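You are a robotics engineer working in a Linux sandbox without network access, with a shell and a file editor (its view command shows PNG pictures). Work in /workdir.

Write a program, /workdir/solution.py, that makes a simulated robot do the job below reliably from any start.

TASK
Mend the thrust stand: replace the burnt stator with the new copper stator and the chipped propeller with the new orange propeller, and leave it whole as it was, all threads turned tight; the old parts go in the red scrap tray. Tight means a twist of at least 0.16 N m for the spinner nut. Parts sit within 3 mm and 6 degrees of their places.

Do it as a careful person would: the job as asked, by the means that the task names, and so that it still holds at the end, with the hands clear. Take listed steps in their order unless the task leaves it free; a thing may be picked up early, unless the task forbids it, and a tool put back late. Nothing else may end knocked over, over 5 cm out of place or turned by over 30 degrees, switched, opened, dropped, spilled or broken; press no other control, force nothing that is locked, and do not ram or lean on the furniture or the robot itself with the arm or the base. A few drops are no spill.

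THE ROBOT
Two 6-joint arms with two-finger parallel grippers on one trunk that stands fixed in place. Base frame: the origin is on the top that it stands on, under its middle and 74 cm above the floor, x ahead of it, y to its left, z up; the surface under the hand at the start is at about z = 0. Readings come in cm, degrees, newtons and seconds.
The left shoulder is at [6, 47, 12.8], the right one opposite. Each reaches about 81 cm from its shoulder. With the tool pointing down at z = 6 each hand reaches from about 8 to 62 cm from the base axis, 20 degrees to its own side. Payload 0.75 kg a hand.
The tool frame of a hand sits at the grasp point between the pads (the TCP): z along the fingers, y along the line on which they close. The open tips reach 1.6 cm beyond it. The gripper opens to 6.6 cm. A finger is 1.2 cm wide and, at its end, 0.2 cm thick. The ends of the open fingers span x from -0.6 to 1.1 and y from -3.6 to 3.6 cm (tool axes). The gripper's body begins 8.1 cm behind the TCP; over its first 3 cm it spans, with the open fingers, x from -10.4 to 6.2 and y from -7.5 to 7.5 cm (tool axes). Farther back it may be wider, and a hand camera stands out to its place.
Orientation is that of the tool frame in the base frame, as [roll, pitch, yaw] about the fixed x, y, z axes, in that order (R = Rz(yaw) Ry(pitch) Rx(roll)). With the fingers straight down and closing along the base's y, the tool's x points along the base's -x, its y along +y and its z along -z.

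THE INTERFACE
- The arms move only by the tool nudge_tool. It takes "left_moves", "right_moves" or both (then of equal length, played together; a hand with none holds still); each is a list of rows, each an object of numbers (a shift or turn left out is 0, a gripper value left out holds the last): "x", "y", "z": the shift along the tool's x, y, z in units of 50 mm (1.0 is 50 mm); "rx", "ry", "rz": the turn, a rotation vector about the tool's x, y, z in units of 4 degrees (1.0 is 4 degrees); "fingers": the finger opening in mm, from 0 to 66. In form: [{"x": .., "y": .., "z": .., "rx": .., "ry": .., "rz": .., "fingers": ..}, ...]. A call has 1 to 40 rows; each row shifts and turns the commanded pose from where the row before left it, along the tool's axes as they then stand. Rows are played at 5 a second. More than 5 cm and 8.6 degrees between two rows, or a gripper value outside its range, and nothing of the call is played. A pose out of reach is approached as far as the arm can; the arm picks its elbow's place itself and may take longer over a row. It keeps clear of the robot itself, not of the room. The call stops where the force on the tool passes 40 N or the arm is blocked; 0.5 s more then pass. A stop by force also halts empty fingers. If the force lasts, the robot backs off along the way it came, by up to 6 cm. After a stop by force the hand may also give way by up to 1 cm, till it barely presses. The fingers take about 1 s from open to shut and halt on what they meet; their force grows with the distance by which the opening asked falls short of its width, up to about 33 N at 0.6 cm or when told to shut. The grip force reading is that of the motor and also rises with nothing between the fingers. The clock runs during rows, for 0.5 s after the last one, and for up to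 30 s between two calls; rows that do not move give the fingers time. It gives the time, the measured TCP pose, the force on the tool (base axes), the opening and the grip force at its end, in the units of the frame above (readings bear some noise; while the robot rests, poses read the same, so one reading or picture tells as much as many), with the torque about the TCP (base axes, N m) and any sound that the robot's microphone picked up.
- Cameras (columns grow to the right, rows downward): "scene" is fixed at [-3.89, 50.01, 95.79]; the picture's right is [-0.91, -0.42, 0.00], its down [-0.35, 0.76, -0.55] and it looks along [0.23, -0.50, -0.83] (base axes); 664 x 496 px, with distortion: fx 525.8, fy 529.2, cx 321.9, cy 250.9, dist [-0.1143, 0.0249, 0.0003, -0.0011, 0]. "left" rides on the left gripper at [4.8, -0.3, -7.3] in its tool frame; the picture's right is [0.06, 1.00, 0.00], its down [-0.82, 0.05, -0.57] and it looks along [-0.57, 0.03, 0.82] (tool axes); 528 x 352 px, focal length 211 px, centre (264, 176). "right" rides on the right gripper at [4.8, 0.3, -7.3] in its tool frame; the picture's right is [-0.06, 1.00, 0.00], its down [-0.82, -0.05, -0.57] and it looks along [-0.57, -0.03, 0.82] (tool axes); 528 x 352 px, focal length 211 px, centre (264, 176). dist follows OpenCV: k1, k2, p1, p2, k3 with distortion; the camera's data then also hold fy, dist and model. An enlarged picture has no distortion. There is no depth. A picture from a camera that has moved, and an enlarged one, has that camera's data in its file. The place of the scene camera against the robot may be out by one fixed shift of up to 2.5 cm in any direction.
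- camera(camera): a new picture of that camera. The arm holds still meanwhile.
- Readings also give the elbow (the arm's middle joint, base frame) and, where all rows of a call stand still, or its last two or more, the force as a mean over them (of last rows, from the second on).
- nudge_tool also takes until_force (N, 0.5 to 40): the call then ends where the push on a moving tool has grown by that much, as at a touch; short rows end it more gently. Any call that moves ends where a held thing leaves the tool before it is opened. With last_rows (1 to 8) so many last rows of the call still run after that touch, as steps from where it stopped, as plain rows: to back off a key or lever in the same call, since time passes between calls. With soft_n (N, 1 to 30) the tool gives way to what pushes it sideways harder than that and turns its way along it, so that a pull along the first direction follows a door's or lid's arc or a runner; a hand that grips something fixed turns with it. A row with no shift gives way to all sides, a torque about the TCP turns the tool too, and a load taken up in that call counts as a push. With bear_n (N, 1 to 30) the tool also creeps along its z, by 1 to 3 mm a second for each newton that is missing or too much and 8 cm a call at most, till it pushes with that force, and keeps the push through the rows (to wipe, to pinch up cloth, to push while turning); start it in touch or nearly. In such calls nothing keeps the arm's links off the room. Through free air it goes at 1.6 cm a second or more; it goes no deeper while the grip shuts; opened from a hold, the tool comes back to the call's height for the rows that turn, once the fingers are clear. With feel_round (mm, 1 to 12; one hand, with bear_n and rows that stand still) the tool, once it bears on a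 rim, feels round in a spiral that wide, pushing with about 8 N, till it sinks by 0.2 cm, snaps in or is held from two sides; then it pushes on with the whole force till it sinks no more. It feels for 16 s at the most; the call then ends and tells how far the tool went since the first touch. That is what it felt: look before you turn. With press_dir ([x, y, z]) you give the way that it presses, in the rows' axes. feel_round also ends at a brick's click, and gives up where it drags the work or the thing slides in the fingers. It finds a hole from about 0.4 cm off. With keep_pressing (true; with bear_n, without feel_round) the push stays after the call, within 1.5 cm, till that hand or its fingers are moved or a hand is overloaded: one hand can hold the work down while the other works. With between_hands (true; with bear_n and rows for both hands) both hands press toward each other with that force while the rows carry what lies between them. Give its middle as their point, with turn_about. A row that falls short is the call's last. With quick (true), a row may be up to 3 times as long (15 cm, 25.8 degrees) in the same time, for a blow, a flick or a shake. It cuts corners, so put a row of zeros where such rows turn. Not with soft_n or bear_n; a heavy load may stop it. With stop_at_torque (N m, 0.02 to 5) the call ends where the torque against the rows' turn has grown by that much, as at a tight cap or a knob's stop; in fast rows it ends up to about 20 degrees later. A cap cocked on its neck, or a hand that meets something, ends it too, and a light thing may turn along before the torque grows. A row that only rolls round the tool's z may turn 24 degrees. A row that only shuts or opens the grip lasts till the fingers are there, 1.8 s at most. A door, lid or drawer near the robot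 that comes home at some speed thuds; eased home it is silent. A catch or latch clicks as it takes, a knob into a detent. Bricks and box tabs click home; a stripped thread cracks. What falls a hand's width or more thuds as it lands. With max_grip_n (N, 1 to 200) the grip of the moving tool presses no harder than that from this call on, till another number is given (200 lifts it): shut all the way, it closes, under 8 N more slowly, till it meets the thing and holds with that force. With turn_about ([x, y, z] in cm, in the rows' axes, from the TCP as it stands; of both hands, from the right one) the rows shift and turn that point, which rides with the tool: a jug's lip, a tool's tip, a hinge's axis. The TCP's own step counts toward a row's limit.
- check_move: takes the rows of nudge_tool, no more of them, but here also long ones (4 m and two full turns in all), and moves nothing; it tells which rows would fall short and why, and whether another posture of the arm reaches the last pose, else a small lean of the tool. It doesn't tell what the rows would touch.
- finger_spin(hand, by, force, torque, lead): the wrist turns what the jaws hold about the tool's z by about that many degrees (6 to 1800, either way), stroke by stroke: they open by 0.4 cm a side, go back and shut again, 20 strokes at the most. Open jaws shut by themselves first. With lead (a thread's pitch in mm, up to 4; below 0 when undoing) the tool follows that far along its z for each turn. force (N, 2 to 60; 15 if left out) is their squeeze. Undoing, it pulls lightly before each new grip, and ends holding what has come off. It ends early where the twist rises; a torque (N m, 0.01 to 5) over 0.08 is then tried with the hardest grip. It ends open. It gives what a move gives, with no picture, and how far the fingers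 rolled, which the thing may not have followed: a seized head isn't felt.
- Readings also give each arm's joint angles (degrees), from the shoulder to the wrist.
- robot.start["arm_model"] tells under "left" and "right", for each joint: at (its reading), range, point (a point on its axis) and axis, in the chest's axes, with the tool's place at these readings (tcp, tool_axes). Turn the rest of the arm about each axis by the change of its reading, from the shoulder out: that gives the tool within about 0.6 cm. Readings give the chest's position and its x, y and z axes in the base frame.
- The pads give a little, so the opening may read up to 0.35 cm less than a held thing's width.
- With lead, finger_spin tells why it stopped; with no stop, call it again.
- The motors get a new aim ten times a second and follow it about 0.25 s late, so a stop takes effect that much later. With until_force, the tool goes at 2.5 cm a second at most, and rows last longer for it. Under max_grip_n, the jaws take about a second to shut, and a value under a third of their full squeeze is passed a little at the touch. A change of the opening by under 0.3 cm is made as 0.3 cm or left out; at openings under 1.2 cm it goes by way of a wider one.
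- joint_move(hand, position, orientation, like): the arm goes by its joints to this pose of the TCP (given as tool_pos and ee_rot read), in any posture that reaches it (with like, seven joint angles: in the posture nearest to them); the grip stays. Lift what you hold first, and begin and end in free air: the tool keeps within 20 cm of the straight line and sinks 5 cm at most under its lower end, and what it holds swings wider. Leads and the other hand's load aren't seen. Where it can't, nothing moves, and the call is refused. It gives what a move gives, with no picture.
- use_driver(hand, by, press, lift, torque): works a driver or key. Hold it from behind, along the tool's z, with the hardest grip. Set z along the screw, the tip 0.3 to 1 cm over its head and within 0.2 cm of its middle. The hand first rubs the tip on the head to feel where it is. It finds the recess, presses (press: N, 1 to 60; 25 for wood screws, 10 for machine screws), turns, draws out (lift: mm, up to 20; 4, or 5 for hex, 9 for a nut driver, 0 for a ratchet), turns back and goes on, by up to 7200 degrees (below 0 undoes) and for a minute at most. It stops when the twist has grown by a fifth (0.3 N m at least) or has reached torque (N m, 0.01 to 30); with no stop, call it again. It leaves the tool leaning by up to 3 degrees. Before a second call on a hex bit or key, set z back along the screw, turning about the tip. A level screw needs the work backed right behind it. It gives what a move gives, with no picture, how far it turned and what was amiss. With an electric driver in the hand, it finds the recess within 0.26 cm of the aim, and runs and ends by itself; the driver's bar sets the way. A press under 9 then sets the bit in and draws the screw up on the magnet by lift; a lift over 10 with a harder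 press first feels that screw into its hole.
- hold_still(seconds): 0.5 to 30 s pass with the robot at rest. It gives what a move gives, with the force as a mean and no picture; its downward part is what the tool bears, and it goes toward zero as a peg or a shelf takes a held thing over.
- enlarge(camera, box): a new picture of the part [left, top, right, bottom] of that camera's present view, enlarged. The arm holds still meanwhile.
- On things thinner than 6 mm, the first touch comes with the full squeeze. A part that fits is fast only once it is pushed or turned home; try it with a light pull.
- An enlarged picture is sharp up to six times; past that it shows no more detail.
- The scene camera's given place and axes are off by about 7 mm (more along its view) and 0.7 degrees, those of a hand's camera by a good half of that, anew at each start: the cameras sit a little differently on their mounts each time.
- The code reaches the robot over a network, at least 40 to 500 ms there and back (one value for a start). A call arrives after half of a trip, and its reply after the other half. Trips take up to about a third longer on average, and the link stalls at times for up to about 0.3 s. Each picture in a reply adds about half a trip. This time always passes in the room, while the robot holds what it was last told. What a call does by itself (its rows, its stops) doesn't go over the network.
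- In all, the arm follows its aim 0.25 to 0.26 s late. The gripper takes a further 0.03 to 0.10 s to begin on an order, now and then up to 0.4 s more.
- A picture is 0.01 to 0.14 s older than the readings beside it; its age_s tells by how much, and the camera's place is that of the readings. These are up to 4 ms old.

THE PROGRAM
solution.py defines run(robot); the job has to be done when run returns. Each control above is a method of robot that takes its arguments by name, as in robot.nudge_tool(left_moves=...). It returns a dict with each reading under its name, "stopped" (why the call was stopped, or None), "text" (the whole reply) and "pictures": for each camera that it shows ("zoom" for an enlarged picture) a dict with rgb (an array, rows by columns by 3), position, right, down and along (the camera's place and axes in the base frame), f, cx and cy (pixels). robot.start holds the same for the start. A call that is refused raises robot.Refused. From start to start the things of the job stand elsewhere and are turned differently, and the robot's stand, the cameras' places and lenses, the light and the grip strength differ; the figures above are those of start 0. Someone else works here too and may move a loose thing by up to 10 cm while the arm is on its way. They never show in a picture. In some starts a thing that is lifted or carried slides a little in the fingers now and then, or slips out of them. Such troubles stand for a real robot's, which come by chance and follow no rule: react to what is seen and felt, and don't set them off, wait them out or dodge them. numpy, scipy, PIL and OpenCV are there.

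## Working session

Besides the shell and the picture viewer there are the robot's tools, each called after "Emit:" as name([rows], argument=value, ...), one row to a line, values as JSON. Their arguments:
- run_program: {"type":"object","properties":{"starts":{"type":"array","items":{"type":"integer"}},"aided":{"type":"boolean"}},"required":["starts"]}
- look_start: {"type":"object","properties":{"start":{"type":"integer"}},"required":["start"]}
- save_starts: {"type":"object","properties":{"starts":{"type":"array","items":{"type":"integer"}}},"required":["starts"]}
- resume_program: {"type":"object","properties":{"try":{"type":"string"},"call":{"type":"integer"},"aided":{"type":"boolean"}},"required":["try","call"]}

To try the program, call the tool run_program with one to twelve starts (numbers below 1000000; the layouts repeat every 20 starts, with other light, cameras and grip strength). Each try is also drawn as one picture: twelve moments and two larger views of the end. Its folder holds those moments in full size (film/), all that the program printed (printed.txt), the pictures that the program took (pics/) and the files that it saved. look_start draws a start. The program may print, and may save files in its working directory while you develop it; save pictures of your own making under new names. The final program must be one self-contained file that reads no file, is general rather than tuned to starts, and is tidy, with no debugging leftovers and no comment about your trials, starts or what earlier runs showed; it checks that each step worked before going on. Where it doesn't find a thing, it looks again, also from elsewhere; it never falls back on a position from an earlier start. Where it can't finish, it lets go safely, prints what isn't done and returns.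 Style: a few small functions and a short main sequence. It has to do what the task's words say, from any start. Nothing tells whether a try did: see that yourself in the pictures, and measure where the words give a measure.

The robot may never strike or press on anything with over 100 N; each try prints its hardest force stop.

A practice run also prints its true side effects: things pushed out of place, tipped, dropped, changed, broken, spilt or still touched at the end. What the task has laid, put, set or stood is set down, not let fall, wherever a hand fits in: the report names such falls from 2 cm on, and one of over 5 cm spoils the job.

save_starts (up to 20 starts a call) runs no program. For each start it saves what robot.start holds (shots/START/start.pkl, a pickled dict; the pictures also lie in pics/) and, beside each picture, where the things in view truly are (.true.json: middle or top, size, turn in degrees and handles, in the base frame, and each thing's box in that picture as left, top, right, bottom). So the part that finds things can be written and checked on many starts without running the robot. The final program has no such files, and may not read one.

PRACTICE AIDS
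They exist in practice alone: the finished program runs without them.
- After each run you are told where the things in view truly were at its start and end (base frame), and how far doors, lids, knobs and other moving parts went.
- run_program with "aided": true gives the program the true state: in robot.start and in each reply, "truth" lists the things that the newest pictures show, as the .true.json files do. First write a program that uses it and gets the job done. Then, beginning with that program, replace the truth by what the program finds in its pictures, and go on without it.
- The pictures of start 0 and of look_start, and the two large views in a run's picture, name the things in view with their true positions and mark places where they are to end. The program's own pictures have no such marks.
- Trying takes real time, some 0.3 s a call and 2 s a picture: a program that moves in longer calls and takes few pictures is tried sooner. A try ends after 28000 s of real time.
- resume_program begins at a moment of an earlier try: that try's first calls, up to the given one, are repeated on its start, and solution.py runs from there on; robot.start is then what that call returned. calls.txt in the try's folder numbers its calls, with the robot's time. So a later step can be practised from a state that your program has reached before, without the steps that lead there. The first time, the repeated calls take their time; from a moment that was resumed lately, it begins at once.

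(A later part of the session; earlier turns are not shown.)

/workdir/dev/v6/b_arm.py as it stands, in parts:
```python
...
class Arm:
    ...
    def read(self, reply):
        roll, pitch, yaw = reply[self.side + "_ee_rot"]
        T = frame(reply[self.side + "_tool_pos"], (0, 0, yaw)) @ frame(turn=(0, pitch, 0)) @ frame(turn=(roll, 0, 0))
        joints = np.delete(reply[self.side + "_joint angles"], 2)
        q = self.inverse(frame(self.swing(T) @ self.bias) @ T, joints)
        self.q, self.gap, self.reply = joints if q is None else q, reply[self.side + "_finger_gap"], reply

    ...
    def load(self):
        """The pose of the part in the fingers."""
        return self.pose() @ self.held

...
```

Emit:
run_program(starts=[0,1,2,3,4,5,6,7,8,9,10,11], aided=true)

```text
start 0: the program ran to its end; ended at 466 s after 256 calls; force stops 0; side effects: ts chipped propeller was dropped, not set down; chipped propeller was let fall 12 cm into its place; picture: runs/021_start0/film.png
truly, at the start (base frame, cm): new copper stator middle [15.0, -18.6, 1.2], turned 33.0 degrees; motor bell middle [30.0, -8.0, 8.5], turned -90.0 degrees; knurled drive hub middle [30.0, -8.0, 10.7], turned -90.0 degrees; new orange propeller middle [32.9, -29.7, 0.6], turned -126.0 degrees; red prop washer middle [30.0, -8.0, 12.8], turned -90.0 degrees; spinner nut middle [30.0, -8.0, 14.9], turned -90.0 degrees; burnt stator middle [30.0, -8.0, 7.8], turned -90.0 degrees; chipped propeller middle [30.0, -8.0, 11.9], turned -90.0 degrees; red scrap tray top [38.4, 26.3, 0.4], turned -89.0 degrees; red scrap tray middle [38.4, 26.3, 1.5], turned -89.0 degrees; thrust stand leaflet middle [60.5, -1.8, 13.3], turned -87.0 degrees
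truly, at the end (base frame, cm): new copper stator middle [15.0, -18.6, 1.2], turned 33.0 degrees; motor bell middle [29.1, -7.3, 12.4], turned -115.0 degrees; knurled drive hub middle [27.1, -0.1, 2.1], turned -12.0 degrees; new orange propeller middle [32.9, -29.7, 0.6], turned -126.0 degrees; red prop washer middle [41.6, -7.0, 0.4], turned 120.0 degrees; spinner nut middle [19.9, -6.5, 1.3], turned 46.0 degrees; burnt stator middle [30.0, -8.0, 7.8], turned -90.0 degrees; chipped propeller middle [38.2, -8.4, 1.0], turned -116.0 degrees; red scrap tray top [38.4, 26.3, 0.4], turned -89.0 degrees; red scrap tray middle [38.4, 26.3, 1.5], turned -89.0 degrees; thrust stand leaflet middle [60.5, -1.8, 13.3], turned -87.0 degrees
DROP spinner nut d -2.3 h 0.7 on False [-11.37   1.64   1.30] tilt 100
DROP red prop washer d -0.9 h 0.3 on False [ 10.13   1.24   0.40] tilt 180
DROP chipped propeller d -0.7 h 0.1 on False [ 6.93 -0.26  1.00] tilt 155
DROP knurled drive hub d 2.5 h 0.4 on False [-2.27  2.04 10.70] tilt 0
DROP motor bell d 2.2 h 0.6 on False [-2.17  0.84 12.40] tilt 66

start 1: the program ran to its end; ended at 895 s after 490 calls; force stops 0; side effects: ts burnt stator was dropped, not set down; ts chipped propeller was dropped, not set down; burnt stator was let fall 15 cm into its place; chipped propeller was let fall 12 cm into its place; picture: runs/021_start1/film.png
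truly, at the start (base frame, cm): new copper stator middle [41.4, -34.5, 1.2], turned -23.0 degrees; motor bell middle [35.0, -3.0, 8.5], turned -90.0 degrees; knurled drive hub middle [35.0, -3.0, 10.7], turned -90.0 degrees; new orange propeller middle [16.7, -20.3, 0.6], turned -155.0 degrees; red prop washer middle [35.0, -3.0, 12.8], turned -90.0 degrees; spinner nut middle [35.0, -3.0, 14.9], turned -90.0 degrees; burnt stator middle [35.0, -3.0, 7.8], turned -90.0 degrees; chipped propeller middle [35.0, -3.0, 11.9], turned -90.0 degrees; red scrap tray top [30.3, 27.8, 0.4], turned -89.0 degrees; red scrap tray middle [30.3, 27.8, 1.5], turned -89.0 degrees; thrust stand leaflet middle [67.7, -14.5, 13.3], turned -85.0 degrees
truly, at the end (base frame, cm): new copper stator middle [41.4, -34.5, 1.2], turned -23.0 degrees; motor bell middle [0.8, 12.4, 1.7], turned 78.0 degrees; knurled drive hub middle [24.2, 5.7, 0.6], turned -77.0 degrees; new orange propeller middle [16.7, -20.3, 0.6], turned -155.0 degrees; red prop washer middle [39.9, 18.5, 1.3], turned -86.0 degrees; spinner nut middle [26.2, -1.4, 1.3], turned -143.0 degrees; burnt stator middle [39.6, -9.2, 2.2], turned -80.0 degrees; chipped propeller middle [49.7, 1.3, 0.6], turned 63.0 degrees; red scrap tray top [30.3, 27.8, 0.4], turned -89.0 degrees; red scrap tray middle [30.3, 27.8, 1.5], turned -89.0 degrees; thrust stand leaflet middle [67.7, -14.5, 13.3], turned -85.0 degrees
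DROP spinner nut d -0.8 h 0.1 on True [-8.82  1.49  1.30] tilt 100
Trying again: the fingers have missed the spinner nut
Trying again: the fingers have missed the spinner nut
Trying again: the fingers have missed the spinner nut
Trying again: the fingers have missed the spinner nut
Trying again: the fingers have missed the spinner nut
Trying again: the fingers have missed the spinner nut
Trying again: the fingers have missed the spinner nut
Trying again: the fingers have missed the spinner nut
Trying again: the fingers have missed the spinner nut
Trying again: the fingers have missed the spinner nut
fail spinner nut the spinner nut cannot be brought to its place
DROP red prop washer d 2.1 h 0.4 on False [  4.88  21.39   1.30] tilt 90
DROP chipped propeller d -2.1 h 0.2 on False [ 14.68   4.19   0.60] tilt 0
DROP knurled drive hub d -1.0 h 0.6 on False [-10.82   8.59   0.60] tilt 180
DROP motor bell d 2.1 h 0.1 on False [-34.22  15.29   1.70] tilt 180
DROP burnt stator d -1.5 h 0.5 on False [ 4.58 -6.31  2.20] tilt 0

start 2: the program ran to its end; ended at 788 s after 536 calls; force stops 0; side effects: ts nut on the floor; ts chipped propeller was dropped, not set down; chipped propeller was let fall 14 cm into its place; picture: runs/021_start2/film.png
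truly, at the start (base frame, cm): new copper stator middle [24.6, -16.4, 1.2], turned -163.0 degrees; motor bell middle [25.0, 2.0, 8.5], turned -90.0 degrees; knurled drive hub middle [25.0, 2.0, 10.7], turned -90.0 degrees; new orange propeller middle [27.2, -30.2, 0.6], turned 174.0 degrees; red prop washer middle [25.0, 2.0, 12.8], turned -90.0 degrees; spinner nut middle [25.0, 2.0, 14.9], turned -90.0 degrees; burnt stator middle [25.0, 2.0, 7.8], turned -90.0 degrees; chipped propeller middle [25.0, 2.0, 11.9], turned -90.0 degrees; red scrap tray top [30.5, 29.5, 0.4], turned -91.0 degrees; red scrap tray middle [30.5, 29.5, 1.5], turned -91.0 degrees; thrust stand leaflet middle [54.7, -8.5, 13.3], turned -88.0 degrees
truly, at the end (base frame, cm): new copper stator middle [24.6, -16.5, 1.2], turned -163.0 degrees; motor bell middle [25.3, 1.5, 12.0], turned -103.0 degrees; knurled drive hub middle [32.4, -17.3, 0.6], turned 18.0 degrees; new orange propeller middle [27.2, -30.2, 0.6], turned 174.0 degrees; red prop washer middle [23.3, 0.1, 1.4], turned 61.0 degrees; spinner nut middle [-26.2, -54.4, -72.7], turned -146.0 degrees; burnt stator middle [25.0, 2.0, 7.8], turned -90.0 degrees; chipped propeller middle [15.3, 3.1, 0.8], turned -108.0 degrees; thrust stand leaflet middle [54.8, -8.5, 13.3], turned -88.0 degrees; red scrap tray middle [30.5, 29.5, 1.5], turned -91.0 degrees
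DROP spinner nut d 0.5 h 0.0 on True [-50.17 -56.35 -72.70] tilt 100
Trying again: the fingers have missed the spinner nut
Trying again: the fingers have missed the spinner nut
fail spinner nut the spinner nut is not to be found
DROP red prop washer d -0.9 h 1.2 on False [-0.67 -1.85  1.40] tilt 180
DROP chipped propeller d -2.1 h 0.3 on False [-8.67  1.15  0.80] tilt 171
DROP knurled drive hub d 1.4 h 0.4 on False [  1.03   2.05  10.70] tilt 180
DROP motor bell d -1.6 h 0.4 on False [ 1.33 -0.45 12.00] tilt 51

start 3: the program ran to its end; ended at 837 s after 530 calls; force stops 0; side effects: ts chipped propeller was dropped, not set down; chipped propeller was let fall 13 cm into its place; picture: runs/021_start3/film.png
truly, at the start (base frame, cm): new copper stator middle [25.1, -29.7, 1.2], turned 38.0 degrees; motor bell middle [30.0, 2.0, 8.5], turned -90.0 degrees; knurled drive hub middle [30.0, 2.0, 10.7], turned -90.0 degrees; new orange propeller middle [31.2, -11.7, 0.6], turned -170.0 degrees; red prop washer middle [30.0, 2.0, 12.8], turned -90.0 degrees; spinner nut middle [30.0, 2.0, 14.9], turned -90.0 degrees; burnt stator middle [30.0, 2.0, 7.8], turned -90.0 degrees; chipped propeller middle [30.0, 2.0, 11.9], turned -90.0 degrees; red scrap tray top [45.2, 29.6, 0.4], turned -110.0 degrees; thrust stand leaflet middle [58.0, -13.1, 13.3], turned -84.0 degrees; red scrap tray middle [45.2, 29.6, 1.5], turned -110.0 degrees
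truly, at the end (base frame, cm): new copper stator middle [25.1, -29.7, 1.2], turned 38.0 degrees; motor bell middle [29.9, 2.0, 8.5], turned -91.0 degrees; knurled drive hub middle [29.5, 2.3, 1.6], turned 117.0 degrees; new orange propeller middle [31.2, -11.7, 0.6], turned -170.0 degrees; spinner nut middle [21.0, -0.3, 1.3], turned -67.0 degrees; burnt stator middle [30.0, 2.0, 7.8], turned -90.0 degrees; chipped propeller middle [39.0, 3.2, 0.9], turned -58.0 degrees; red scrap tray top [45.2, 29.6, 0.4], turned -110.0 degrees; thrust stand leaflet middle [58.0, -13.1, 13.3], turned -84.0 degrees; red scrap tray middle [45.2, 29.6, 1.5], turned -110.0 degrees
DROP spinner nut d 1.0 h 0.1 on True [-9.35 -2.24  1.30] tilt 100
Trying again: the fingers have missed the spinner nut
Trying again: the fingers have missed the spinner nut
Trying again: the fingers have missed the spinner nut
fail spinner nut the spinner nut is not to be found
DROP red prop washer d 0.4 h 1.1 on False [ 5.95  3.76  1.40] tilt 0
DROP chipped propeller d -1.2 h 0.5 on False [ 8.65  1.26  0.90] tilt 169
DROP knurled drive hub d -1.8 h 1.3 on False [ 0.55 -1.54 10.70] tilt 0
   [call 520 nudge_tool stopped: stopped in row 16 (left hand): the held thing left the tool; the commanded pose is now the measured one]
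fail motor bell the motor bell has slipped from the fingers
fail burnt stator the fingers have missed the burnt stator

start 4: the program ran to its end; ended at 1551 s after 808 calls; force stops 2, the hardest at 43 N; side effects: ts chipped propeller was dropped, not set down; chipped propeller was let fall 14 cm into its place; picture: runs/021_start4/film.png
truly, at the start (base frame, cm): new copper stator middle [22.1, -26.0, 1.2], turned 6.0 degrees; motor bell middle [10.0, -8.0, 8.5], turned -90.0 degrees; knurled drive hub middle [10.0, -8.0, 10.7], turned -90.0 degrees; new orange propeller middle [-7.6, -16.7, 0.6], turned 159.0 degrees; red prop washer middle [10.0, -8.0, 12.8], turned -90.0 degrees; spinner nut middle [10.0, -8.0, 14.9], turned -90.0 degrees; chipped propeller middle [10.0, -8.0, 11.9], turned -90.0 degrees; red scrap tray top [17.4, 22.1, 0.4], turned -79.0 degrees; thrust stand leaflet middle [40.9, -7.1, 13.3], turned -91.0 degrees; red scrap tray middle [17.4, 22.1, 1.5], turned -79.0 degrees
truly, at the end (base frame, cm): new copper stator middle [22.1, -26.0, 1.2], turned 6.0 degrees; motor bell middle [10.5, -8.3, 12.0], turned -103.0 degrees; knurled drive hub middle [7.5, -39.5, 1.1], turned -70.0 degrees; new orange propeller middle [-7.6, -16.7, 0.6], turned 159.0 degrees; red prop washer middle [-10.5, -10.1, 0.4], turned -15.0 degrees; spinner nut middle [23.6, -11.9, 1.3], turned -36.0 degrees; burnt stator middle [10.0, -8.0, 7.8], turned -90.0 degrees; chipped propeller middle [26.2, -7.3, 0.6], turned -148.0 degrees; red scrap tray top [17.4, 22.1, 0.4], turned -79.0 degrees; red scrap tray middle [17.4, 22.1, 1.5], turned -79.0 degrees; thrust stand leaflet middle [45.7, -6.7, 13.3], turned -88.0 degrees
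DROP spinner nut d 2.3 h 1.0 on True [13.10 -3.76  1.30] tilt 100
Trying again: the fingers have missed the spinner nut
Trying again: the fingers have missed the spinner nut
Trying again: the fingers have missed the spinner nut
Trying again: the fingers have missed the spinner nut
Trying again: the fingers have missed the spinner nut
Trying again: the fingers have missed the spinner nut
Trying again: the fingers have missed the spinner nut
Trying again: the left hand is stopped on its way
   [call 690 nudge_tool stopped: stopped in row 30 (right hand): the arm was blocked (hand on something outside); the commanded pose is now the measured one]
   [call 691 nudge_tool stopped: stopped in row 5 (right hand): the arm was blocked (hand on something outside); the commanded pose is now the measured one]
Trying again: the right hand is stopped on its way
   [call 695 nudge_tool stopped: stopped in row 4 (right hand): the force on the tool passed its limit at 40 N (the readings are from after the stop); the commanded pose is now the measured one]
   [call 696 nudge_tool stopped: stopped in row 5 (right hand): the force on the tool passed its limit at 43 N (the readings are from after the stop); the commanded pose is now the measured one]
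Trying again: the right hand is stopped on its way
fail spinner nut the spinner nut cannot be brought to its place
DROP red prop washer d 1.3 h 0.3 on False [-21.00  -1.96   0.40] tilt 180
DROP chipped propeller d -1.5 h 0.0 on False [ 15.70   0.84   0.60] tilt 0
DROP knurled drive hub d -1.3 h 1.4 on False [ -3.00 -31.36   1.10] tilt 90
DROP motor bell d -0.8 h 0.9 on False [ 0.00 -0.16 12.00] tilt 51

start 5: the program ran to its end; ended at 798 s after 439 calls; force stops 25, the hardest at 58 N; side effects: ts hub on the floor; ts chipped propeller was dropped, not set down; chipped propeller was let fall 14 cm into its place; picture: runs/021_start5/film.png
truly, at the start (base frame, cm): new copper stator middle [16.3, -36.5, 1.2], turned -48.0 degrees; motor bell middle [30.0, -8.0, 8.5], turned -90.0 degrees; knurled drive hub middle [30.0, -8.0, 10.7], turned -90.0 degrees; new orange propeller middle [29.2, -25.9, 0.6], turned 162.0 degrees; red prop washer middle [30.0, -8.0, 12.8], turned -90.0 degrees; spinner nut middle [30.0, -8.0, 14.9], turned -90.0 degrees; burnt stator middle [30.0, -8.0, 7.8], turned -90.0 degrees; chipped propeller middle [30.0, -8.0, 11.9], turned -90.0 degrees; red scrap tray top [36.0, 22.4, 0.4], turned -90.0 degrees; thrust stand leaflet middle [58.0, -9.7, 13.3], turned -96.0 degrees; red scrap tray middle [36.0, 22.4, 1.5], turned -90.0 degrees
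truly, at the end (base frame, cm): new copper stator middle [16.3, -36.5, 1.2], turned -48.0 degrees; motor bell middle [29.5, -7.7, 12.1], turned -102.0 degrees; knurled drive hub middle [-60.9, -57.8, -73.4], turned 164.0 degrees; new orange propeller middle [29.2, -25.9, 0.6], turned 162.0 degrees; spinner nut middle [15.5, -6.7, 1.3], turned 17.0 degrees; burnt stator middle [30.0, -8.0, 7.8], turned -90.0 degrees; chipped propeller middle [41.5, -7.9, 0.6], turned -65.0 degrees; red scrap tray top [36.0, 22.4, 0.4], turned -90.0 degrees; red scrap tray middle [36.0, 22.4, 1.5], turned -90.0 degrees; thrust stand leaflet middle [58.0, -9.7, 13.3], turned -96.0 degrees
[call 326 nudge_tool stopped: stopped in row 4 (right hand): the force on the tool passed its limit at 40 N (the readings are from after the stop); the commanded pose is now the measured one]
Trying again: the right hand is stopped on its way
   [call 330 nudge_tool stopped: stopped in row 4 (right hand): the force on the tool passed its limit at 40 N (the readings are from after the stop); the commanded pose is now the measured one]
   [call 333 nudge_tool stopped: stopped in row 2 (right hand): the force on the tool passed its limit at 41 N (the readings are from after the stop); the commanded pose is now the measured one]
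   [call 339 nudge_tool stopped: stopped in row 3 (right hand): the force on the tool passed its limit at 46 N (the readings are from after the stop); the commanded pose is now the measured one]
   [call 340 nudge_tool stopped: stopped in row 3 (right hand): the force on the tool passed its limit at 45 N (the readings are from after the stop); the commanded pose is now the measured one]
Trying again: the right hand is stopped on its way
   [call 344 nudge_tool stopped: stopped in row 3 (right hand): the force on the tool passed its limit at 40 N (the readings are from after the stop); the commanded pose is now the measured one]
   [call 345 nudge_tool stopped: stopped in row 3 (right hand): the force on the tool passed its limit at 40 N (the readings are from after the stop); the commanded pose is now the measured one]
   [call 346 nudge_tool stopped: stopped in row 3 (right hand): the force on the tool passed its limit at 40 N (the readings are from after the stop); the commanded pose is now the measured one]
Trying again: the right hand is stopped on its way
   [call 350 nudge_tool stopped: stopped in row 5 (right hand): the force on the tool passed its limit at 40 N (the readings are from after the stop); the commanded pose is now the measured one]
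   [call 351 nudge_tool stopped: stopped in row 4 (right hand): the force on the tool passed its limit at 48 N (the readings are from after the stop); the commanded pose is now the measured one]
Trying again: the right hand is stopped on its way
fail spinner nut the spinner nut cannot be brought to its place
DROP red prop washer d 1.5 h 1.4 on False [-24.30   5.25   0.40] tilt 180
DROP chipped propeller d -1.3 h 0.8 on False [12.60 -0.25  0.60] tilt 0
DROP knurled drive hub d 1.8 h 0.8 on False [  0.10   0.95  10.70] tilt 0
DROP motor bell d 1.1 h 1.3 on False [ 0.60 -0.05 12.10] tilt 51

start 6: the program ran to its end; ended at 885 s after 470 calls; force stops 0; side effects: ts chipped propeller was dropped, not set down; ts burnt stator was dropped, not set down; chipped propeller was let fall 15 cm into its place; picture: runs/021_start6/film.png
truly, at the start (base frame, cm): new copper stator middle [48.3, -30.6, 1.2], turned 60.0 degrees; motor bell middle [30.0, 2.0, 8.5], turned -90.0 degrees; knurled drive hub middle [30.0, 2.0, 10.7], turned -90.0 degrees; new orange propeller middle [41.8, -8.7, 0.6], turned 69.0 degrees; red prop washer middle [30.0, 2.0, 12.8], turned -90.0 degrees; spinner nut middle [30.0, 2.0, 14.9], turned -90.0 degrees; burnt stator middle [30.0, 2.0, 7.8], turned -90.0 degrees; chipped propeller middle [30.0, 2.0, 11.9], turned -90.0 degrees; red scrap tray top [31.5, 33.8, 0.4], turned -110.0 degrees; red scrap tray middle [31.5, 33.8, 1.5], turned -110.0 degrees; thrust stand leaflet middle [62.6, -2.8, 13.3], turned -91.0 degrees
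truly, at the end (base frame, cm): new copper stator middle [48.3, -30.6, 1.2], turned 60.0 degrees; motor bell middle [7.5, 14.3, 1.7], turned 179.0 degrees; knurled drive hub middle [31.5, -1.4, 1.6], turned 79.0 degrees; new orange propeller middle [41.8, -8.7, 0.6], turned 69.0 degrees; red prop washer middle [47.5, 6.3, 0.4], turned -99.0 degrees; spinner nut middle [35.1, 3.7, 2.7], turned 162.0 degrees; burnt stator middle [76.6, 28.3, 2.1], turned -10.0 degrees; chipped propeller middle [16.6, 4.6, 0.8], turned -142.0 degrees; red scrap tray top [31.1, 34.2, 0.4], turned -111.0 degrees; thrust stand leaflet middle [62.6, -2.8, 13.3], turned -91.0 degrees; red scrap tray middle [31.1, 34.2, 1.5], turned -111.0 degrees
DROP spinner nut d -0.8 h 0.1 on True [ 2.92  1.09  2.70] tilt 0
Trying again: the fingers have missed the spinner nut
Trying again: the fingers have missed the spinner nut
Trying again: the fingers have missed the spinner nut
Trying again: the fingers have missed the spinner nut
Trying again: the fingers have missed the spinner nut
Trying again: the fingers have missed the spinner nut
Trying again: the fingers have missed the spinner nut
Trying again: the fingers have missed the spinner nut
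Trying again: the fingers have missed the spinner nut
Trying again: the fingers have missed the spinner nut
fail spinner nut the spinner nut cannot be brought to its place
DROP red prop washer d 1.4 h 1.4 on False [ 15.32   3.69   0.40] tilt 180
DROP chipped propeller d 0.7 h 0.8 on False [-15.58   1.99   0.80] tilt 173
DROP knurled drive hub d -1.3 h 0.6 on False [-0.68 -4.01  1.60] tilt 0
DROP motor bell d 2.5 h 0.7 on False [-24.68  11.69   1.70] tilt 180
DROP burnt stator d -2.0 h 0.1 on False [ 44.42  25.69   2.10] tilt 90

start 7: the program ran to its end; ended at 482 s after 253 calls; force stops 0; side effects: ts chipped propeller was dropped, not set down; chipped propeller was let fall 15 cm into its place; picture: runs/021_start7/film.png
truly, at the start (base frame, cm): new copper stator middle [14.3, -24.5, 1.2], turned 68.0 degrees; motor bell middle [35.0, -8.0, 8.5], turned -90.0 degrees; knurled drive hub middle [35.0, -8.0, 10.7], turned -90.0 degrees; new orange propeller middle [44.9, -20.8, 0.6], turned 80.0 degrees; red prop washer middle [35.0, -8.0, 12.8], turned -90.0 degrees; spinner nut middle [35.0, -8.0, 14.9], turned -90.0 degrees; burnt stator middle [35.0, -8.0, 7.8], turned -90.0 degrees; chipped propeller middle [35.0, -8.0, 11.9], turned -90.0 degrees; red scrap tray top [35.3, 26.2, 0.4], turned -89.0 degrees; red scrap tray middle [35.3, 26.2, 1.5], turned -89.0 degrees
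truly, at the end (base frame, cm): new copper stator middle [14.3, -24.5, 1.2], turned 68.0 degrees; motor bell middle [35.3, -8.2, 13.1], turned -94.0 degrees; knurled drive hub middle [21.0, 4.2, 1.1], turned -84.0 degrees; new orange propeller middle [44.3, -20.9, 0.6], turned 75.0 degrees; red prop washer middle [49.9, -6.3, 0.4], turned -150.0 degrees; spinner nut middle [39.4, -0.2, 2.3], turned -172.0 degrees; burnt stator middle [35.0, -8.0, 7.8], turned -90.0 degrees; chipped propeller middle [48.6, -8.2, 0.9], turned -102.0 degrees; red scrap tray top [35.3, 26.2, 0.4], turned -89.0 degrees; red scrap tray middle [35.3, 26.2, 1.5], turned -89.0 degrees; thrust stand leaflet middle [67.6, -7.6, 13.3], turned -98.0 degrees
DROP spinner nut d -1.2 h 0.6 on False [ 3.66  6.95  2.30] tilt 100
DROP red prop washer d -1.9 h 1.0 on False [ 13.56   1.15   0.40] tilt 0
DROP chipped propeller d -0.9 h 0.9 on False [12.86 -1.05  0.90] tilt 162
DROP knurled drive hub d -1.3 h 0.5 on False [-0.04 -1.95 11.20] tilt 90
DROP motor bell d 0.6 h 0.2 on False [-0.44 -1.05 13.10] tilt 39

start 8: the program ran to its end; ended at 643 s after 297 calls; force stops 0; side effects: ts chipped propeller was dropped, not set down; ts burnt stator was dropped, not set down; chipped propeller was let fall 14 cm into its place; picture: runs/021_start8/film.png
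truly, at the start (base frame, cm): new copper stator middle [45.2, -15.8, 1.2], turned 98.0 degrees; motor bell middle [35.0, -3.0, 8.5], turned -90.0 degrees; knurled drive hub middle [35.0, -3.0, 10.7], turned -90.0 degrees; new orange propeller middle [24.5, -28.1, 0.6], turned 124.0 degrees; red prop washer middle [35.0, -3.0, 12.8], turned -90.0 degrees; spinner nut middle [35.0, -3.0, 14.9], turned -90.0 degrees; burnt stator middle [35.0, -3.0, 7.8], turned -90.0 degrees; chipped propeller middle [35.0, -3.0, 11.9], turned -90.0 degrees; red scrap tray top [27.5, 25.0, 0.4], turned -70.0 degrees; red scrap tray middle [27.5, 25.0, 1.5], turned -70.0 degrees; thrust stand leaflet middle [65.0, -4.5, 13.3], turned -84.0 degrees
truly, at the end (base frame, cm): new copper stator middle [45.2, -15.8, 1.2], turned 98.0 degrees; motor bell middle [26.9, 7.1, 2.2], turned -59.0 degrees; knurled drive hub middle [52.4, 6.6, 0.6], turned 156.0 degrees; new orange propeller middle [24.5, -28.1, 0.6], turned 124.0 degrees; red prop washer middle [25.1, 2.0, 0.4], turned -132.0 degrees; spinner nut middle [22.5, -20.8, 1.3], turned -135.0 degrees; burnt stator middle [0.2, -18.1, 2.1], turned 56.0 degrees; chipped propeller middle [40.2, -3.8, 1.6], turned -75.0 degrees; red scrap tray top [27.4, 25.2, 0.4], turned -71.0 degrees; red scrap tray middle [27.4, 25.2, 1.5], turned -71.0 degrees; thrust stand leaflet middle [65.0, -4.5, 13.3], turned -84.0 degrees
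DROP spinner nut d -2.3 h 0.3 on False [-12.79 -17.13   1.30] tilt 100
DROP red prop washer d -2.1 h 0.4 on False [-10.19   5.67   0.40] tilt 0
DROP chipped propeller d 2.0 h 0.6 on False [ 5.21  0.17  1.60] tilt 180
DROP knurled drive hub d -1.9 h 0.9 on False [ 17.11  10.27   0.60] tilt 0
DROP motor bell d -2.3 h 0.9 on False [-8.39 10.77  2.20] tilt 13
DROP burnt stator d -0.5 h 0.5 on False [-35.09 -14.43   2.10] tilt 90

start 9: the program ran to its end; ended at 904 s after 480 calls; force stops 16, the hardest at 46 N; side effects: none; picture: runs/021_start9/film.png
truly, at the start (base frame, cm): new copper stator middle [29.5, -27.5, 1.2], turned -164.0 degrees; motor bell middle [30.0, -8.0, 8.5], turned -90.0 degrees; knurled drive hub middle [30.0, -8.0, 10.7], turned -90.0 degrees; new orange propeller middle [40.7, -47.4, 0.6], turned -25.0 degrees; red prop washer middle [30.0, -8.0, 12.8], turned -90.0 degrees; spinner nut middle [30.0, -8.0, 14.9], turned -90.0 degrees; burnt stator middle [30.0, -8.0, 7.8], turned -90.0 degrees; chipped propeller middle [30.0, -8.0, 11.9], turned -90.0 degrees; red scrap tray top [33.7, 27.4, 0.4], turned -85.0 degrees; thrust stand leaflet middle [51.4, -16.7, 13.3], turned -102.0 degrees; red scrap tray middle [33.7, 27.4, 1.5], turned -85.0 degrees
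truly, at the end (base frame, cm): new copper stator middle [29.5, -27.5, 1.2], turned -164.0 degrees; motor bell middle [29.4, -8.1, 12.1], turned -87.0 degrees; new orange propeller middle [40.7, -47.4, 0.6], turned -25.0 degrees; red prop washer middle [42.0, -7.9, 0.4], turned -28.0 degrees; spinner nut middle [39.1, -10.5, 1.3], turned -126.0 degrees; burnt stator middle [29.9, -8.0, 7.8], turned -90.0 degrees; chipped propeller middle [39.8, 2.1, 0.6], turned -74.0 degrees; red scrap tray top [33.7, 27.4, 0.4], turned -85.0 degrees; red scrap tray middle [33.7, 27.4, 1.5], turned -85.0 degrees; thrust stand leaflet middle [51.4, -16.7, 13.3], turned -102.0 degrees
in row 6 (right hand): the force on the tool passed its limit at 40 N (the readings are from after the stop); the commanded pose is now the measured one]
   [call 334 nudge_tool stopped: stopped in row 3 (right hand): the force on the tool passed its limit at 40 N (the readings are from after the stop); the commanded pose is now the measured one]
Trying again: the right hand is stopped on its way
   [call 338 nudge_tool stopped: stopped in row 6 (right hand): the force on the tool passed its limit at 40 N (the readings are from after the stop); the commanded pose is now the measured one]
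   [call 339 nudge_tool stopped: stopped in row 5 (right hand): the force on the tool passed its limit at 40 N (the readings are from after the stop); the commanded pose is now the measured one]
   [call 358 nudge_tool stopped: stopped in row 14 (right hand): the force on the tool passed its limit at 40 N (the readings are from after the stop); the commanded pose is now the measured one]
   [call 359 nudge_tool stopped: stopped in row 5 (right hand): the force on the tool passed its limit at 40 N (the readings are from after the stop); the commanded pose is now the measured one]
Trying again: the right hand is stopped on its way
   [call 381 nudge_tool stopped: stopped in row 8 (right hand): the arm was blocked; the commanded pose is now the measured one]
   [call 382 nudge_tool stopped: stopped in row 5 (right hand): the arm was blocked (hand on something outside); the commanded pose is now the measured one]
Trying again: the right hand is stopped on its way
   [call 393 nudge_tool stopped: stopped in row 6 (right hand): the force on the tool passed its limit at 46 N (the readings are from after the stop); the commanded pose is now the measured one]
   [call 394 nudge_tool stopped: stopped in row 4 (right hand): the force on the tool passed its limit at 43 N (the readings are from after the stop); the commanded pose is now the measured one]
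Trying again: the right hand is stopped on its way
fail spinner nut the spinner nut cannot be brought to its place
DROP red prop washer d -1.7 h 0.3 on False [ 12.07   0.38   0.40] tilt 180
   [call 429 nudge_tool stopped: stopped in row 6 (right hand): the held thing left the tool; the commanded pose is now the measured one]
fail chipped propeller the chipped propeller has slipped from the fingers
DROP knurled drive hub d 1.7 h 0.7 on False [  1.67   0.28  10.70] tilt 0
DROP motor bell d 1.3 h 0.6 on False [-0.53  0.18 12.10] tilt 51

start 10: the program ran to its end; ended at 832 s after 571 calls; force stops 22, the hardest at 61 N; side effects: ts chipped propeller was dropped, not set down; chipped propeller was let fall 14 cm into its place; picture: runs/021_start10/film.png
truly, at the start (base frame, cm): new copper stator middle [15.7, -11.7, 1.2], turned -22.0 degrees; motor bell middle [30.0, -8.0, 8.5], turned -90.0 degrees; knurled drive hub middle [30.0, -8.0, 10.7], turned -90.0 degrees; new orange propeller middle [40.4, -37.2, 0.6], turned 168.0 degrees; red prop washer middle [30.0, -8.0, 12.8], turned -90.0 degrees; spinner nut middle [30.0, -8.0, 14.9], turned -90.0 degrees; burnt stator middle [30.0, -8.0, 7.8], turned -90.0 degrees; chipped propeller middle [30.0, -8.0, 11.9], turned -90.0 degrees; red scrap tray top [26.4, 26.2, 0.4], turned -91.0 degrees; red scrap tray middle [26.4, 26.2, 1.5], turned -91.0 degrees; thrust stand leaflet middle [63.4, -3.7, 13.3], turned -89.0 degrees
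truly, at the end (base frame, cm): new copper stator middle [15.7, -11.7, 1.2], turned -22.0 degrees; motor bell middle [30.5, -8.4, 12.1], turned -94.0 degrees; knurled drive hub middle [24.1, -7.5, 1.6], turned -103.0 degrees; new orange propeller middle [40.4, -37.2, 0.6], turned 168.0 degrees; red prop washer middle [51.6, -9.4, 0.4], turned 64.0 degrees; spinner nut middle [18.2, 7.1, 1.3], turned -77.0 degrees; burnt stator middle [30.0, -8.0, 7.8], turned -90.0 degrees; chipped propeller middle [52.8, -11.5, 0.8], turned -88.0 degrees; red scrap tray middle [26.4, 26.2, 1.5], turned -91.0 degrees; thrust stand leaflet middle [63.4, -3.7, 13.3], turned -89.0 degrees
call 453 nudge_tool stopped: stopped in row 2 (right hand): the force on the tool passed its limit at 40 N (the readings are from after the stop); the commanded pose is now the measured one]
Trying again: the right hand is stopped on its way
   [call 464 nudge_tool stopped: stopped in row 3 (right hand): the force on the tool passed its limit at 60 N (the readings are from after the stop); the commanded pose is now the measured one]
   [call 465 nudge_tool stopped: stopped in row 3 (right hand): the force on the tool passed its limit at 61 N (the readings are from after the stop); the commanded pose is now the measured one]
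Trying again: the right hand is stopped on its way
   [call 470 nudge_tool stopped: stopped in row 2 (right hand): the force on the tool passed its limit at 40 N (the readings are from after the stop); the commanded pose is now the measured one]
   [call 471 nudge_tool stopped: stopped in row 3 (right hand): the force on the tool passed its limit at 40 N (the readings are from after the stop); the commanded pose is now the measured one]
   [call 473 nudge_tool stopped: stopped in row 3 (right hand): the force on the tool passed its limit at 57 N (the readings are from after the stop); the commanded pose is now the measured one]
   [call 474 nudge_tool stopped: stopped in row 3 (right hand): the force on the tool passed its limit at 45 N (the readings are from after the stop); the commanded pose is now the measured one]
   [call 475 nudge_tool stopped: stopped in row 3 (right hand): the force on the tool passed its limit at 54 N (the readings are from after the stop); the commanded pose is now the measured one]
Trying again: the right hand is stopped on its way
   [call 479 nudge_tool stopped: stopped in row 4 (right hand): the force on the tool passed its limit at 40 N (the readings are from after the stop); the commanded pose is now the measured one]
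   [call 480 nudge_tool stopped: stopped in row 4 (right hand): the force on the tool passed its limit at 40 N (the readings are from after the stop); the commanded pose is now the measured one]
Trying again: the right hand is stopped on its way
fail spinner nut the spinner nut cannot be brought to its place
DROP red prop washer d -0.6 h 0.7 on False [21.76 -0.96  0.40] tilt 180
DROP chipped propeller d -1.7 h 1.0 on False [22.66 -2.96  0.80] tilt 170
DROP knurled drive hub d 0.9 h 1.4 on False [-6.04  1.04  1.60] tilt 0
DROP motor bell d -1.2 h 0.9 on False [  0.36   0.14  12.10] tilt 51

start 11: the program ran to its end; ended at 649 s after 385 calls; force stops 0; side effects: ts washer on the floor; ts chipped propeller was dropped, not set down; chipped propeller was let fall 11 cm into its place; picture: runs/021_start11/film.png
truly, at the start (base frame, cm): new copper stator middle [17.3, -23.6, 1.2], turned 103.0 degrees; motor bell middle [30.0, 2.0, 8.5], turned -90.0 degrees; knurled drive hub middle [30.0, 2.0, 10.7], turned -90.0 degrees; new orange propeller middle [12.3, 3.1, 0.6], turned -74.0 degrees; red prop washer middle [30.0, 2.0, 12.8], turned -90.0 degrees; spinner nut middle [30.0, 2.0, 14.9], turned -90.0 degrees; burnt stator middle [30.0, 2.0, 7.8], turned -90.0 degrees; chipped propeller middle [30.0, 2.0, 11.9], turned -90.0 degrees; red scrap tray top [43.6, 34.5, 0.4], turned -109.0 degrees; red scrap tray middle [43.6, 34.5, 1.5], turned -109.0 degrees; thrust stand leaflet middle [57.7, -5.3, 13.3], turned -92.0 degrees
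truly, at the end (base frame, cm): new copper stator middle [17.3, -23.6, 1.2], turned 103.0 degrees; motor bell middle [30.5, 1.7, 12.0], turned -99.0 degrees; knurled drive hub middle [75.4, -40.3, 0.6], turned 113.0 degrees; new orange propeller middle [6.8, 0.7, 0.6], turned -45.0 degrees; spinner nut middle [1.1, 17.6, 1.3], turned -85.0 degrees; burnt stator middle [30.0, 2.0, 7.8], turned -90.0 degrees; chipped propeller middle [45.7, 2.9, 0.6], turned -96.0 degrees; red scrap tray top [43.6, 34.5, 0.4], turned -109.0 degrees; thrust stand leaflet middle [57.7, -5.3, 13.3], turned -92.0 degrees; red scrap tray middle [43.6, 34.5, 1.5], turned -109.0 degrees
DROP spinner nut d 0.4 h 0.5 on True [-28.38  15.15   1.30] tilt 100
Trying again: the fingers have missed the spinner nut
Trying again: the fingers have missed the spinner nut
Trying again: the fingers have missed the spinner nut
Trying again: the fingers have missed the spinner nut
Trying again: the right hand is stopped on its way
Trying again: the right hand is stopped on its way
Trying again: the right hand is stopped on its way
Trying again: the right hand is stopped on its way
Trying again: the right hand is stopped on its way
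Trying again: the right hand is stopped on its way
fail spinner nut the spinner nut cannot be brought to its place
DROP red prop washer d -0.8 h 1.5 on False [-213.68   50.45  -72.70] tilt 90
DROP chipped propeller d -2.0 h 1.4 on False [ 16.22   0.45   0.60] tilt 180
DROP knurled drive hub d -2.3 h 0.3 on False [ 1.52 -2.55 10.70] tilt 0
DROP motor bell d -0.9 h 0.5 on False [ 1.02 -0.75 12.00] tilt 51
```

```bash
cd /workdir && cat > dev/slips.py <<'E'
"""slips.py: lists the slips in the logged runs, with where the part was taken, lost and found"""
import glob,pickle,sys,re,numpy as np
for d in sorted(glob.glob('/workdir/runs/0*')):
    n=int(d.split('/')[-1][:3])
    if n<int(sys.argv[1]) or n==21: continue
    try: txt=open(d+'/printed.txt').read()
    except: continue
    if 'slipped' not in txt and 'left the tool' not in txt: continue
    L=pickle.load(open(d+'/log.pkl','rb'))
    for m in re.finditer(r'\[call (\d+) .*\((\w+) hand\): the held thing left the tool',txt):
        c,side=int(m[1]),m[2]
        k=max(i for i in range(c) if L[i][0]=='nudge_tool' and any(r.get('fingers')==0 for r in L[i][1].get(side+'_moves',[])))
        gap=L[k][2][side+'_finger_gap']
        print(d[-12:],c,'grip call',k,'gap',gap,'taken',L[k][2][side+'_tool_pos'],'t',L[k][2]['time_s'],'lost',L[c][2][side+'_tool_pos'],L[c][2]['time_s'], re.findall(r'the ([\w ]+) has slipped',txt))
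E
python3 dev/slips.py 12; grep -l -i "slid\|slip" runs/02[0]*/*.txt | head; ls runs/020_start147; cat runs/020_start147/calls.txt | sed -n 1,5p
```

```text
runs/020_start114/out.txt
runs/020_start114/printed.txt
runs/020_start133/out.txt
runs/020_start140/out.txt
runs/020_start140/printed.txt
runs/020_start141/out.txt
runs/020_start141/printed.txt
runs/020_start142/out.txt
runs/020_start143/out.txt
runs/020_start144/out.txt
calls.txt
film
film.png
log.pkl
out.txt
pics
printed.txt
solution.py
1 2.8 s nudge_tool
2 4.2 s nudge_tool
3 4.4 s enlarge
4 4.6 s enlarge
5 7.1 s nudge_toolTraceback (most recent call last):
  File "/workdir/dev/slips.py", line 9, in <module>
    L=pickle.load(open(d+'/log.pkl','rb'))
                  ~~~~^^^^^^^^^^^^^^^^^^^
FileNotFoundError: [Errno 2] No such file or directory: '/workdir/runs/013_start0/log.pkl'
```

```bash
cd /workdir && sed -i "s/^    L=pickle.load(open(d+'\/log.pkl','rb'))/    try: L=pickle.load(open(d+'\/log.pkl','rb'))\n    except: print(d,'no log',re.findall(r'the ([\\\\w ]+) has slipped',txt)); continue/" dev/slips.py && python3 dev/slips.py 12; df -h /workdir /tmp | cat
```

```text
/workdir/runs/013_start0 no log []
016_start101 328 grip call 325 gap 4.09 taken [41.66, -34.5, 2.43] t 648.3 lost [41.72, -34.53, 11.44] 653.3 ['new copper stator']
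017_start100 273 grip call 272 gap 4.09 taken [29.9, -7.91, 10.57] t 488.3 lost [29.86, -7.9, 12.85] 490.6 ['burnt stator', 'red prop washer']
017_start100 458 grip call 455 gap 2.67 taken [24.71, -27.55, 2.19] t 777.4 lost [24.32, -27.96, 8.93] 781.3 ['burnt stator', 'red prop washer']
019_start114 281 grip call 274 gap 5.13 taken [29.89, -2.33, 10.19] t 465.7 lost [15.69, -17.26, 7.5] 477.9 ['motor bell']
020_start114 418 grip call 415 gap 5.13 taken [14.92, -17.8, 3.24] t 687.0 lost [14.89, -17.8, 12.72] 691.1 ['motor bell']
020_start140 253 grip call 244 gap 5.13 taken [30.6, -8.82, 10.3] t 415.0 lost [6.32, -17.13, 5.24] 428.7 ['motor bell', 'burnt stator']
020_start140 316 grip call 315 gap 4.09 taken [30.03, -7.62, 10.36] t 521.9 lost [29.89, -7.57, 14.31] 524.7 ['motor bell', 'burnt stator']
020_start141 262 grip call 252 gap 5.12 taken [34.74, -2.88, 10.02] t 542.7 lost [16.12, -10.46, 7.48] 560.8 ['motor bell']
020_start147 244 grip call 241 gap 5.13 taken [36.16, -9.03, 9.88] t 413.5 lost [36.14, -9.0, 20.58] 419.6 ['motor bell']
Filesystem      Size  Used Avail Use% Mounted on
/dev/vda        252G   13G   69G  16% /
/dev/vda        252G   13G   69G  16% /
```

```bash
cd /workdir && for s in 0 1 2 3 4 5 6 7 8 9 10 11; do grep -m1 -B2 "confirm_on_shaft spinner" runs/021_start$s/out.txt | grep inspect | sed 's/  */ /g' | cut -c1-150; done; echo; grep -h -B2 "confirm_on_shaft" runs/021_start*/out.txt | grep inspect | grep -v spinner | sed 's/.*inspect \([a-z ]*\) <.*-> \(.\).*score \([0-9.-]*\).*/\1 \2 \3/' | sort | awk '{printf "%s; ",$0}'; echo; echo;  grep -h -B1 "confirm_on_shaft.*True" runs/0{17,19,20}_start*/out.txt | grep inspect | sed 's/.*inspect \([a-z ]*\) <.*-> \(.\).*score \([0-9.-]*\).*/\1 \3/' | sort | awk '{k=$1$2$3; if(c[$2 $3 ~ /x/]++<0)print;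 n=$0; sub(/ [0-9.]*$/,"",n); if(m[n]++<5) printf "%s; ",$0}'; echo; grep -h "inspect spinner" runs/0{19,20}_start*/out.txt | sed 's/.*score \([0-9.-]*\).*/\1/' | sort | head -20 | tr '\n' ' '
```

```text
 162 inspect spinner nut <[31.27 -8.14 13.20] -0.7 t0.0> 0.500 0.500 -> <[31.03 -8.57 12.40] -0.7 t0.0> score 0.33 truth [19.90 -6.50 -0.40] yaw 46.0 
 163 inspect spinner nut <[31.27 -8.14 14.00] -0.7 t0.0> 0.500 0.500 -> None score 0.18 truth [19.90 -6.50 -0.40] yaw 46.0 tilt 100
 152 inspect spinner nut <[34.80 -3.32 14.91] -60.9 t0.9> 0.700 0.900 3.000 -> <[34.81 -3.23 14.89] -60.9 t2.4> score 0.62 truth [35.00 -3.20 15.10] y
 158 inspect spinner nut <[35.02 -2.89 13.20] 0.2 t0.0> 0.500 0.500 -> <[34.85 -3.02 11.60] 0.2 t0.0> score 0.48 truth [26.20 -1.40 -0.40] yaw -143.0 
 157 inspect spinner nut <[ 24.15 1.97 15.10] -62.2 t0.6> 0.700 0.900 3.000 -> <[ 24.06 1.99 15.12] -62.2 t0.9> score 0.65 truth [ 25.00 2.00 15.30] y
 163 inspect spinner nut <[ 23.97 1.95 13.20] -0.3 t0.0> 0.500 0.500 -> <[ 23.99 2.00 11.88] -0.3 t0.0> score 0.36 truth [-26.20 -54.40 -74.40] yaw -1
 157 inspect spinner nut <[ 30.21 2.02 14.84] -57.9 t1.3> 0.700 0.900 3.000 -> <[ 30.20 2.03 14.76] -57.9 t2.2> score 0.66 truth [ 29.90 2.10 14.90] y
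 163 inspect spinner nut <[ 30.35 1.94 13.20] -0.1 t0.0> 0.500 0.500 -> <[ 30.19 2.12 12.56] -0.1 t0.0> score 0.26 truth [21.00 -0.30 -0.40] yaw -67.0
 179 inspect spinner nut <[10.57 -7.92 15.15] -63.7 t0.7> 0.700 0.900 3.000 -> <[10.67 -7.94 15.28] -63.7 t2.0> score 0.62 truth [10.20 -7.90 15.40] y
 189 inspect spinner nut <[10.50 -8.14 13.20] -1.9 t0.0> 0.500 0.500 -> <[10.44 -8.11 11.47] -1.9 t0.0> score 0.52 truth [ 23.60 -11.90 -0.40] yaw -37
 153 inspect spinner nut <[29.15 -7.43 15.22] -54.6 t0.6> 0.700 0.900 3.000 -> <[29.10 -7.49 15.24] -54.6 t1.3> score 0.62 truth [30.20 -7.80 15.40] y
 159 inspect spinner nut <[28.90 -7.65 13.20] 0.2 t0.0> 0.500 0.500 -> <[28.94 -7.72 11.78] 0.2 t0.0> score 0.37 truth [15.50 -6.70 -0.40] yaw 17.0 ti
 162 inspect spinner nut <[ 31.99 2.96 14.99] -58.3 t0.6> 0.700 0.900 3.000 -> <[ 31.98 2.94 15.19] -58.3 t1.8> score 0.65 truth [ 29.90 2.10 15.40] y
 168 inspect spinner nut <[ 32.18 2.61 13.20] 1.5 t0.0> 0.500 0.500 -> <[ 31.98 2.82 12.45] 1.5 t0.0> score 0.27 truth [ 35.10 3.70 1.00] yaw 162.0 ti
 154 inspect spinner nut <[35.74 -7.15 13.20] 1.4 t0.0> 0.500 0.500 -> None score 0.25 truth [39.40 -0.20 0.60] yaw -172.0 tilt 100
 155 inspect spinner nut <[35.74 -7.15 14.00] 1.4 t0.0> 0.500 0.500 -> None score 0.23 truth [39.40 -0.20 0.60] yaw -172.0 tilt 100
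 170 inspect spinner nut <[35.29 -3.67 13.20] -0.6 t0.0> 0.500 0.500 -> <[35.05 -3.97 12.35] -0.6 t0.0> score 0.33 truth [ 22.50 -20.80 -0.40] yaw -13
 171 inspect spinner nut <[35.29 -3.67 14.00] -0.6 t0.0> 0.500 0.500 -> None score 0.20 truth [ 22.50 -20.80 -0.40] yaw -135.0 tilt 100
 140 inspect spinner nut <[30.11 -8.10 15.21] -61.3 t1.4> 0.700 0.900 3.000 -> <[30.06 -8.12 15.26] -61.3 t2.4> score 0.61 truth [30.20 -7.80 15.40] y
 146 inspect spinner nut <[29.93 -8.28 13.20] 0.0 t0.0> 0.500 0.500 -> <[29.91 -8.34 11.60] 0.0 t0.0> score 0.39 truth [ 39.10 -10.40 -0.40] yaw -125.
 156 inspect spinner nut <[30.25 -8.59 14.96] -61.9 t2.2> 0.700 0.900 3.000 -> <[30.26 -8.59 15.01] -61.9 t3.0> score 0.64 truth [30.00 -8.00 15.20] y
 162 inspect spinner nut <[30.14 -8.54 13.20] -0.6 t0.0> 0.500 0.500 -> <[29.97 -8.74 12.03] -0.6 t0.0> score 0.42 truth [18.20 7.10 -0.40] yaw -77.0 
 164 inspect spinner nut <[ 29.05 3.14 15.13] -59.4 t0.9> 0.700 0.900 3.000 -> <[ 29.09 2.98 15.15] -59.4 t1.9> score 0.68 truth [ 29.80 2.00 15.30] y
 170 inspect spinner nut <[ 29.48 2.45 13.20] 0.4 t0.0> 0.500 0.500 -> <[ 29.26 2.71 12.14] 0.4 t0.0> score 0.41 truth [ 1.10 17.60 -0.40] yaw -85.0 t

burnt stator N 0.09; burnt stator N 0.09; burnt stator N 0.12; burnt stator N 0.19; burnt stator N 0.21; burnt stator N 0.22; chipped propeller < 0.26; chipped propeller < 0.48; chipped propeller < 0.53; chipped propeller < 0.53; chipped propeller < 0.54; chipped propeller < 0.54; chipped propeller < 0.54; chipped propeller < 0.57; chipped propeller < 0.57; chipped propeller < 0.59; chipped propeller < 0.59; chipped propeller < 0.62; chipped propeller N 0.17; chipped propeller N 0.19; chipped propeller N 0.20; chipped propeller N 0.21; chipped propeller N 0.21; chipped propeller N 0.21; chipped propeller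 N 0.21; chipped propeller N 0.21; chipped propeller N 0.23; chipped propeller N 0.25; knurled drive hub < 0.49; knurled drive hub < 0.51; knurled drive hub < 0.57; knurled drive hub < 0.57; knurled drive hub < 0.58; knurled drive hub < 0.59; knurled drive hub < 0.59; knurled drive hub < 0.59; knurled drive hub < 0.60; knurled drive hub < 0.60; knurled drive hub < 0.61; knurled drive hub < 0.62; knurled drive hub N 0.13; knurled drive hub N 0.14; knurled drive hub N 0.14; knurled drive hub N 0.14; knurled drive hub N 0.15; knurled drive hub N 0.16; knurled drive hub N 0.16; knurled drive hub N 0.17; knurled drive hub N 0.17; knurled drive hub N 0.18; knurled drive hub N 0.18; knurled drive hub N 0.18; motor bell < 0.60; motor bell < 0.61; motor bell < 0.61; motor bell < 0.63; motor bell < 0.66; motor bell < 0.67; motor bell < 0.70; motor bell < 0.72; motor bell < 0.73; motor bell < 0.75; motor bell < 0.77; motor bell N 0.12; motor bell N 0.12; motor bell N 0.12; motor bell N 0.14; motor bell N 0.15; motor bell N 0.15; motor bell N 0.16; motor bell N 0.16; motor bell N 0.16; motor bell N 0.17; motor bell N 0.18; red prop washer < 0.60; red prop washer < 0.60; red prop washer < 0.66; red prop washer < 0.69; red prop washer < 0.71; red prop washer < 0.72; red prop washer < 0.72; red prop washer < 0.73; red prop washer < 0.74; red prop washer < 0.74; red prop washer < 0.75; red prop washer < 0.76; red prop washer N 0.16; red prop washer N 0.17; red prop washer N 0.21; red prop washer N 0.21; red prop washer N 0.21; red prop washer N 0.23; red prop washer N 0.24; red prop washer N 0.24; red prop washer N 0.25; red prop washer N 0.25; red prop washer N 0.26; red prop washer N 0.27; 

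burnt stator 0.55; burnt stator 0.58; knurled drive hub 0.30; knurled drive hub 0.34; knurled drive hub 0.38; knurled drive hub 0.39; knurled drive hub 0.40; motor bell 0.51; motor bell 0.54; motor bell 0.56; motor bell 0.57; motor bell 0.57; new copper stator 0.35; new copper stator 0.37; new copper stator 0.37; new copper stator 0.37; new copper stator 0.38; new orange propeller 0.31; new orange propeller 0.33; new orange propeller 0.33; new orange propeller 0.34; new orange propeller 0.35; red prop washer 0.48; red prop washer 0.52; red prop washer 0.54; red prop washer 0.54; red prop washer 0.55; spinner nut 0.59; 
0.37 0.40 0.40 0.40 0.41 0.43 0.43 0.44 0.44 0.45 0.46 0.46 0.46 0.46 0.46 0.47 0.47 0.47 0.47 0.47 
```

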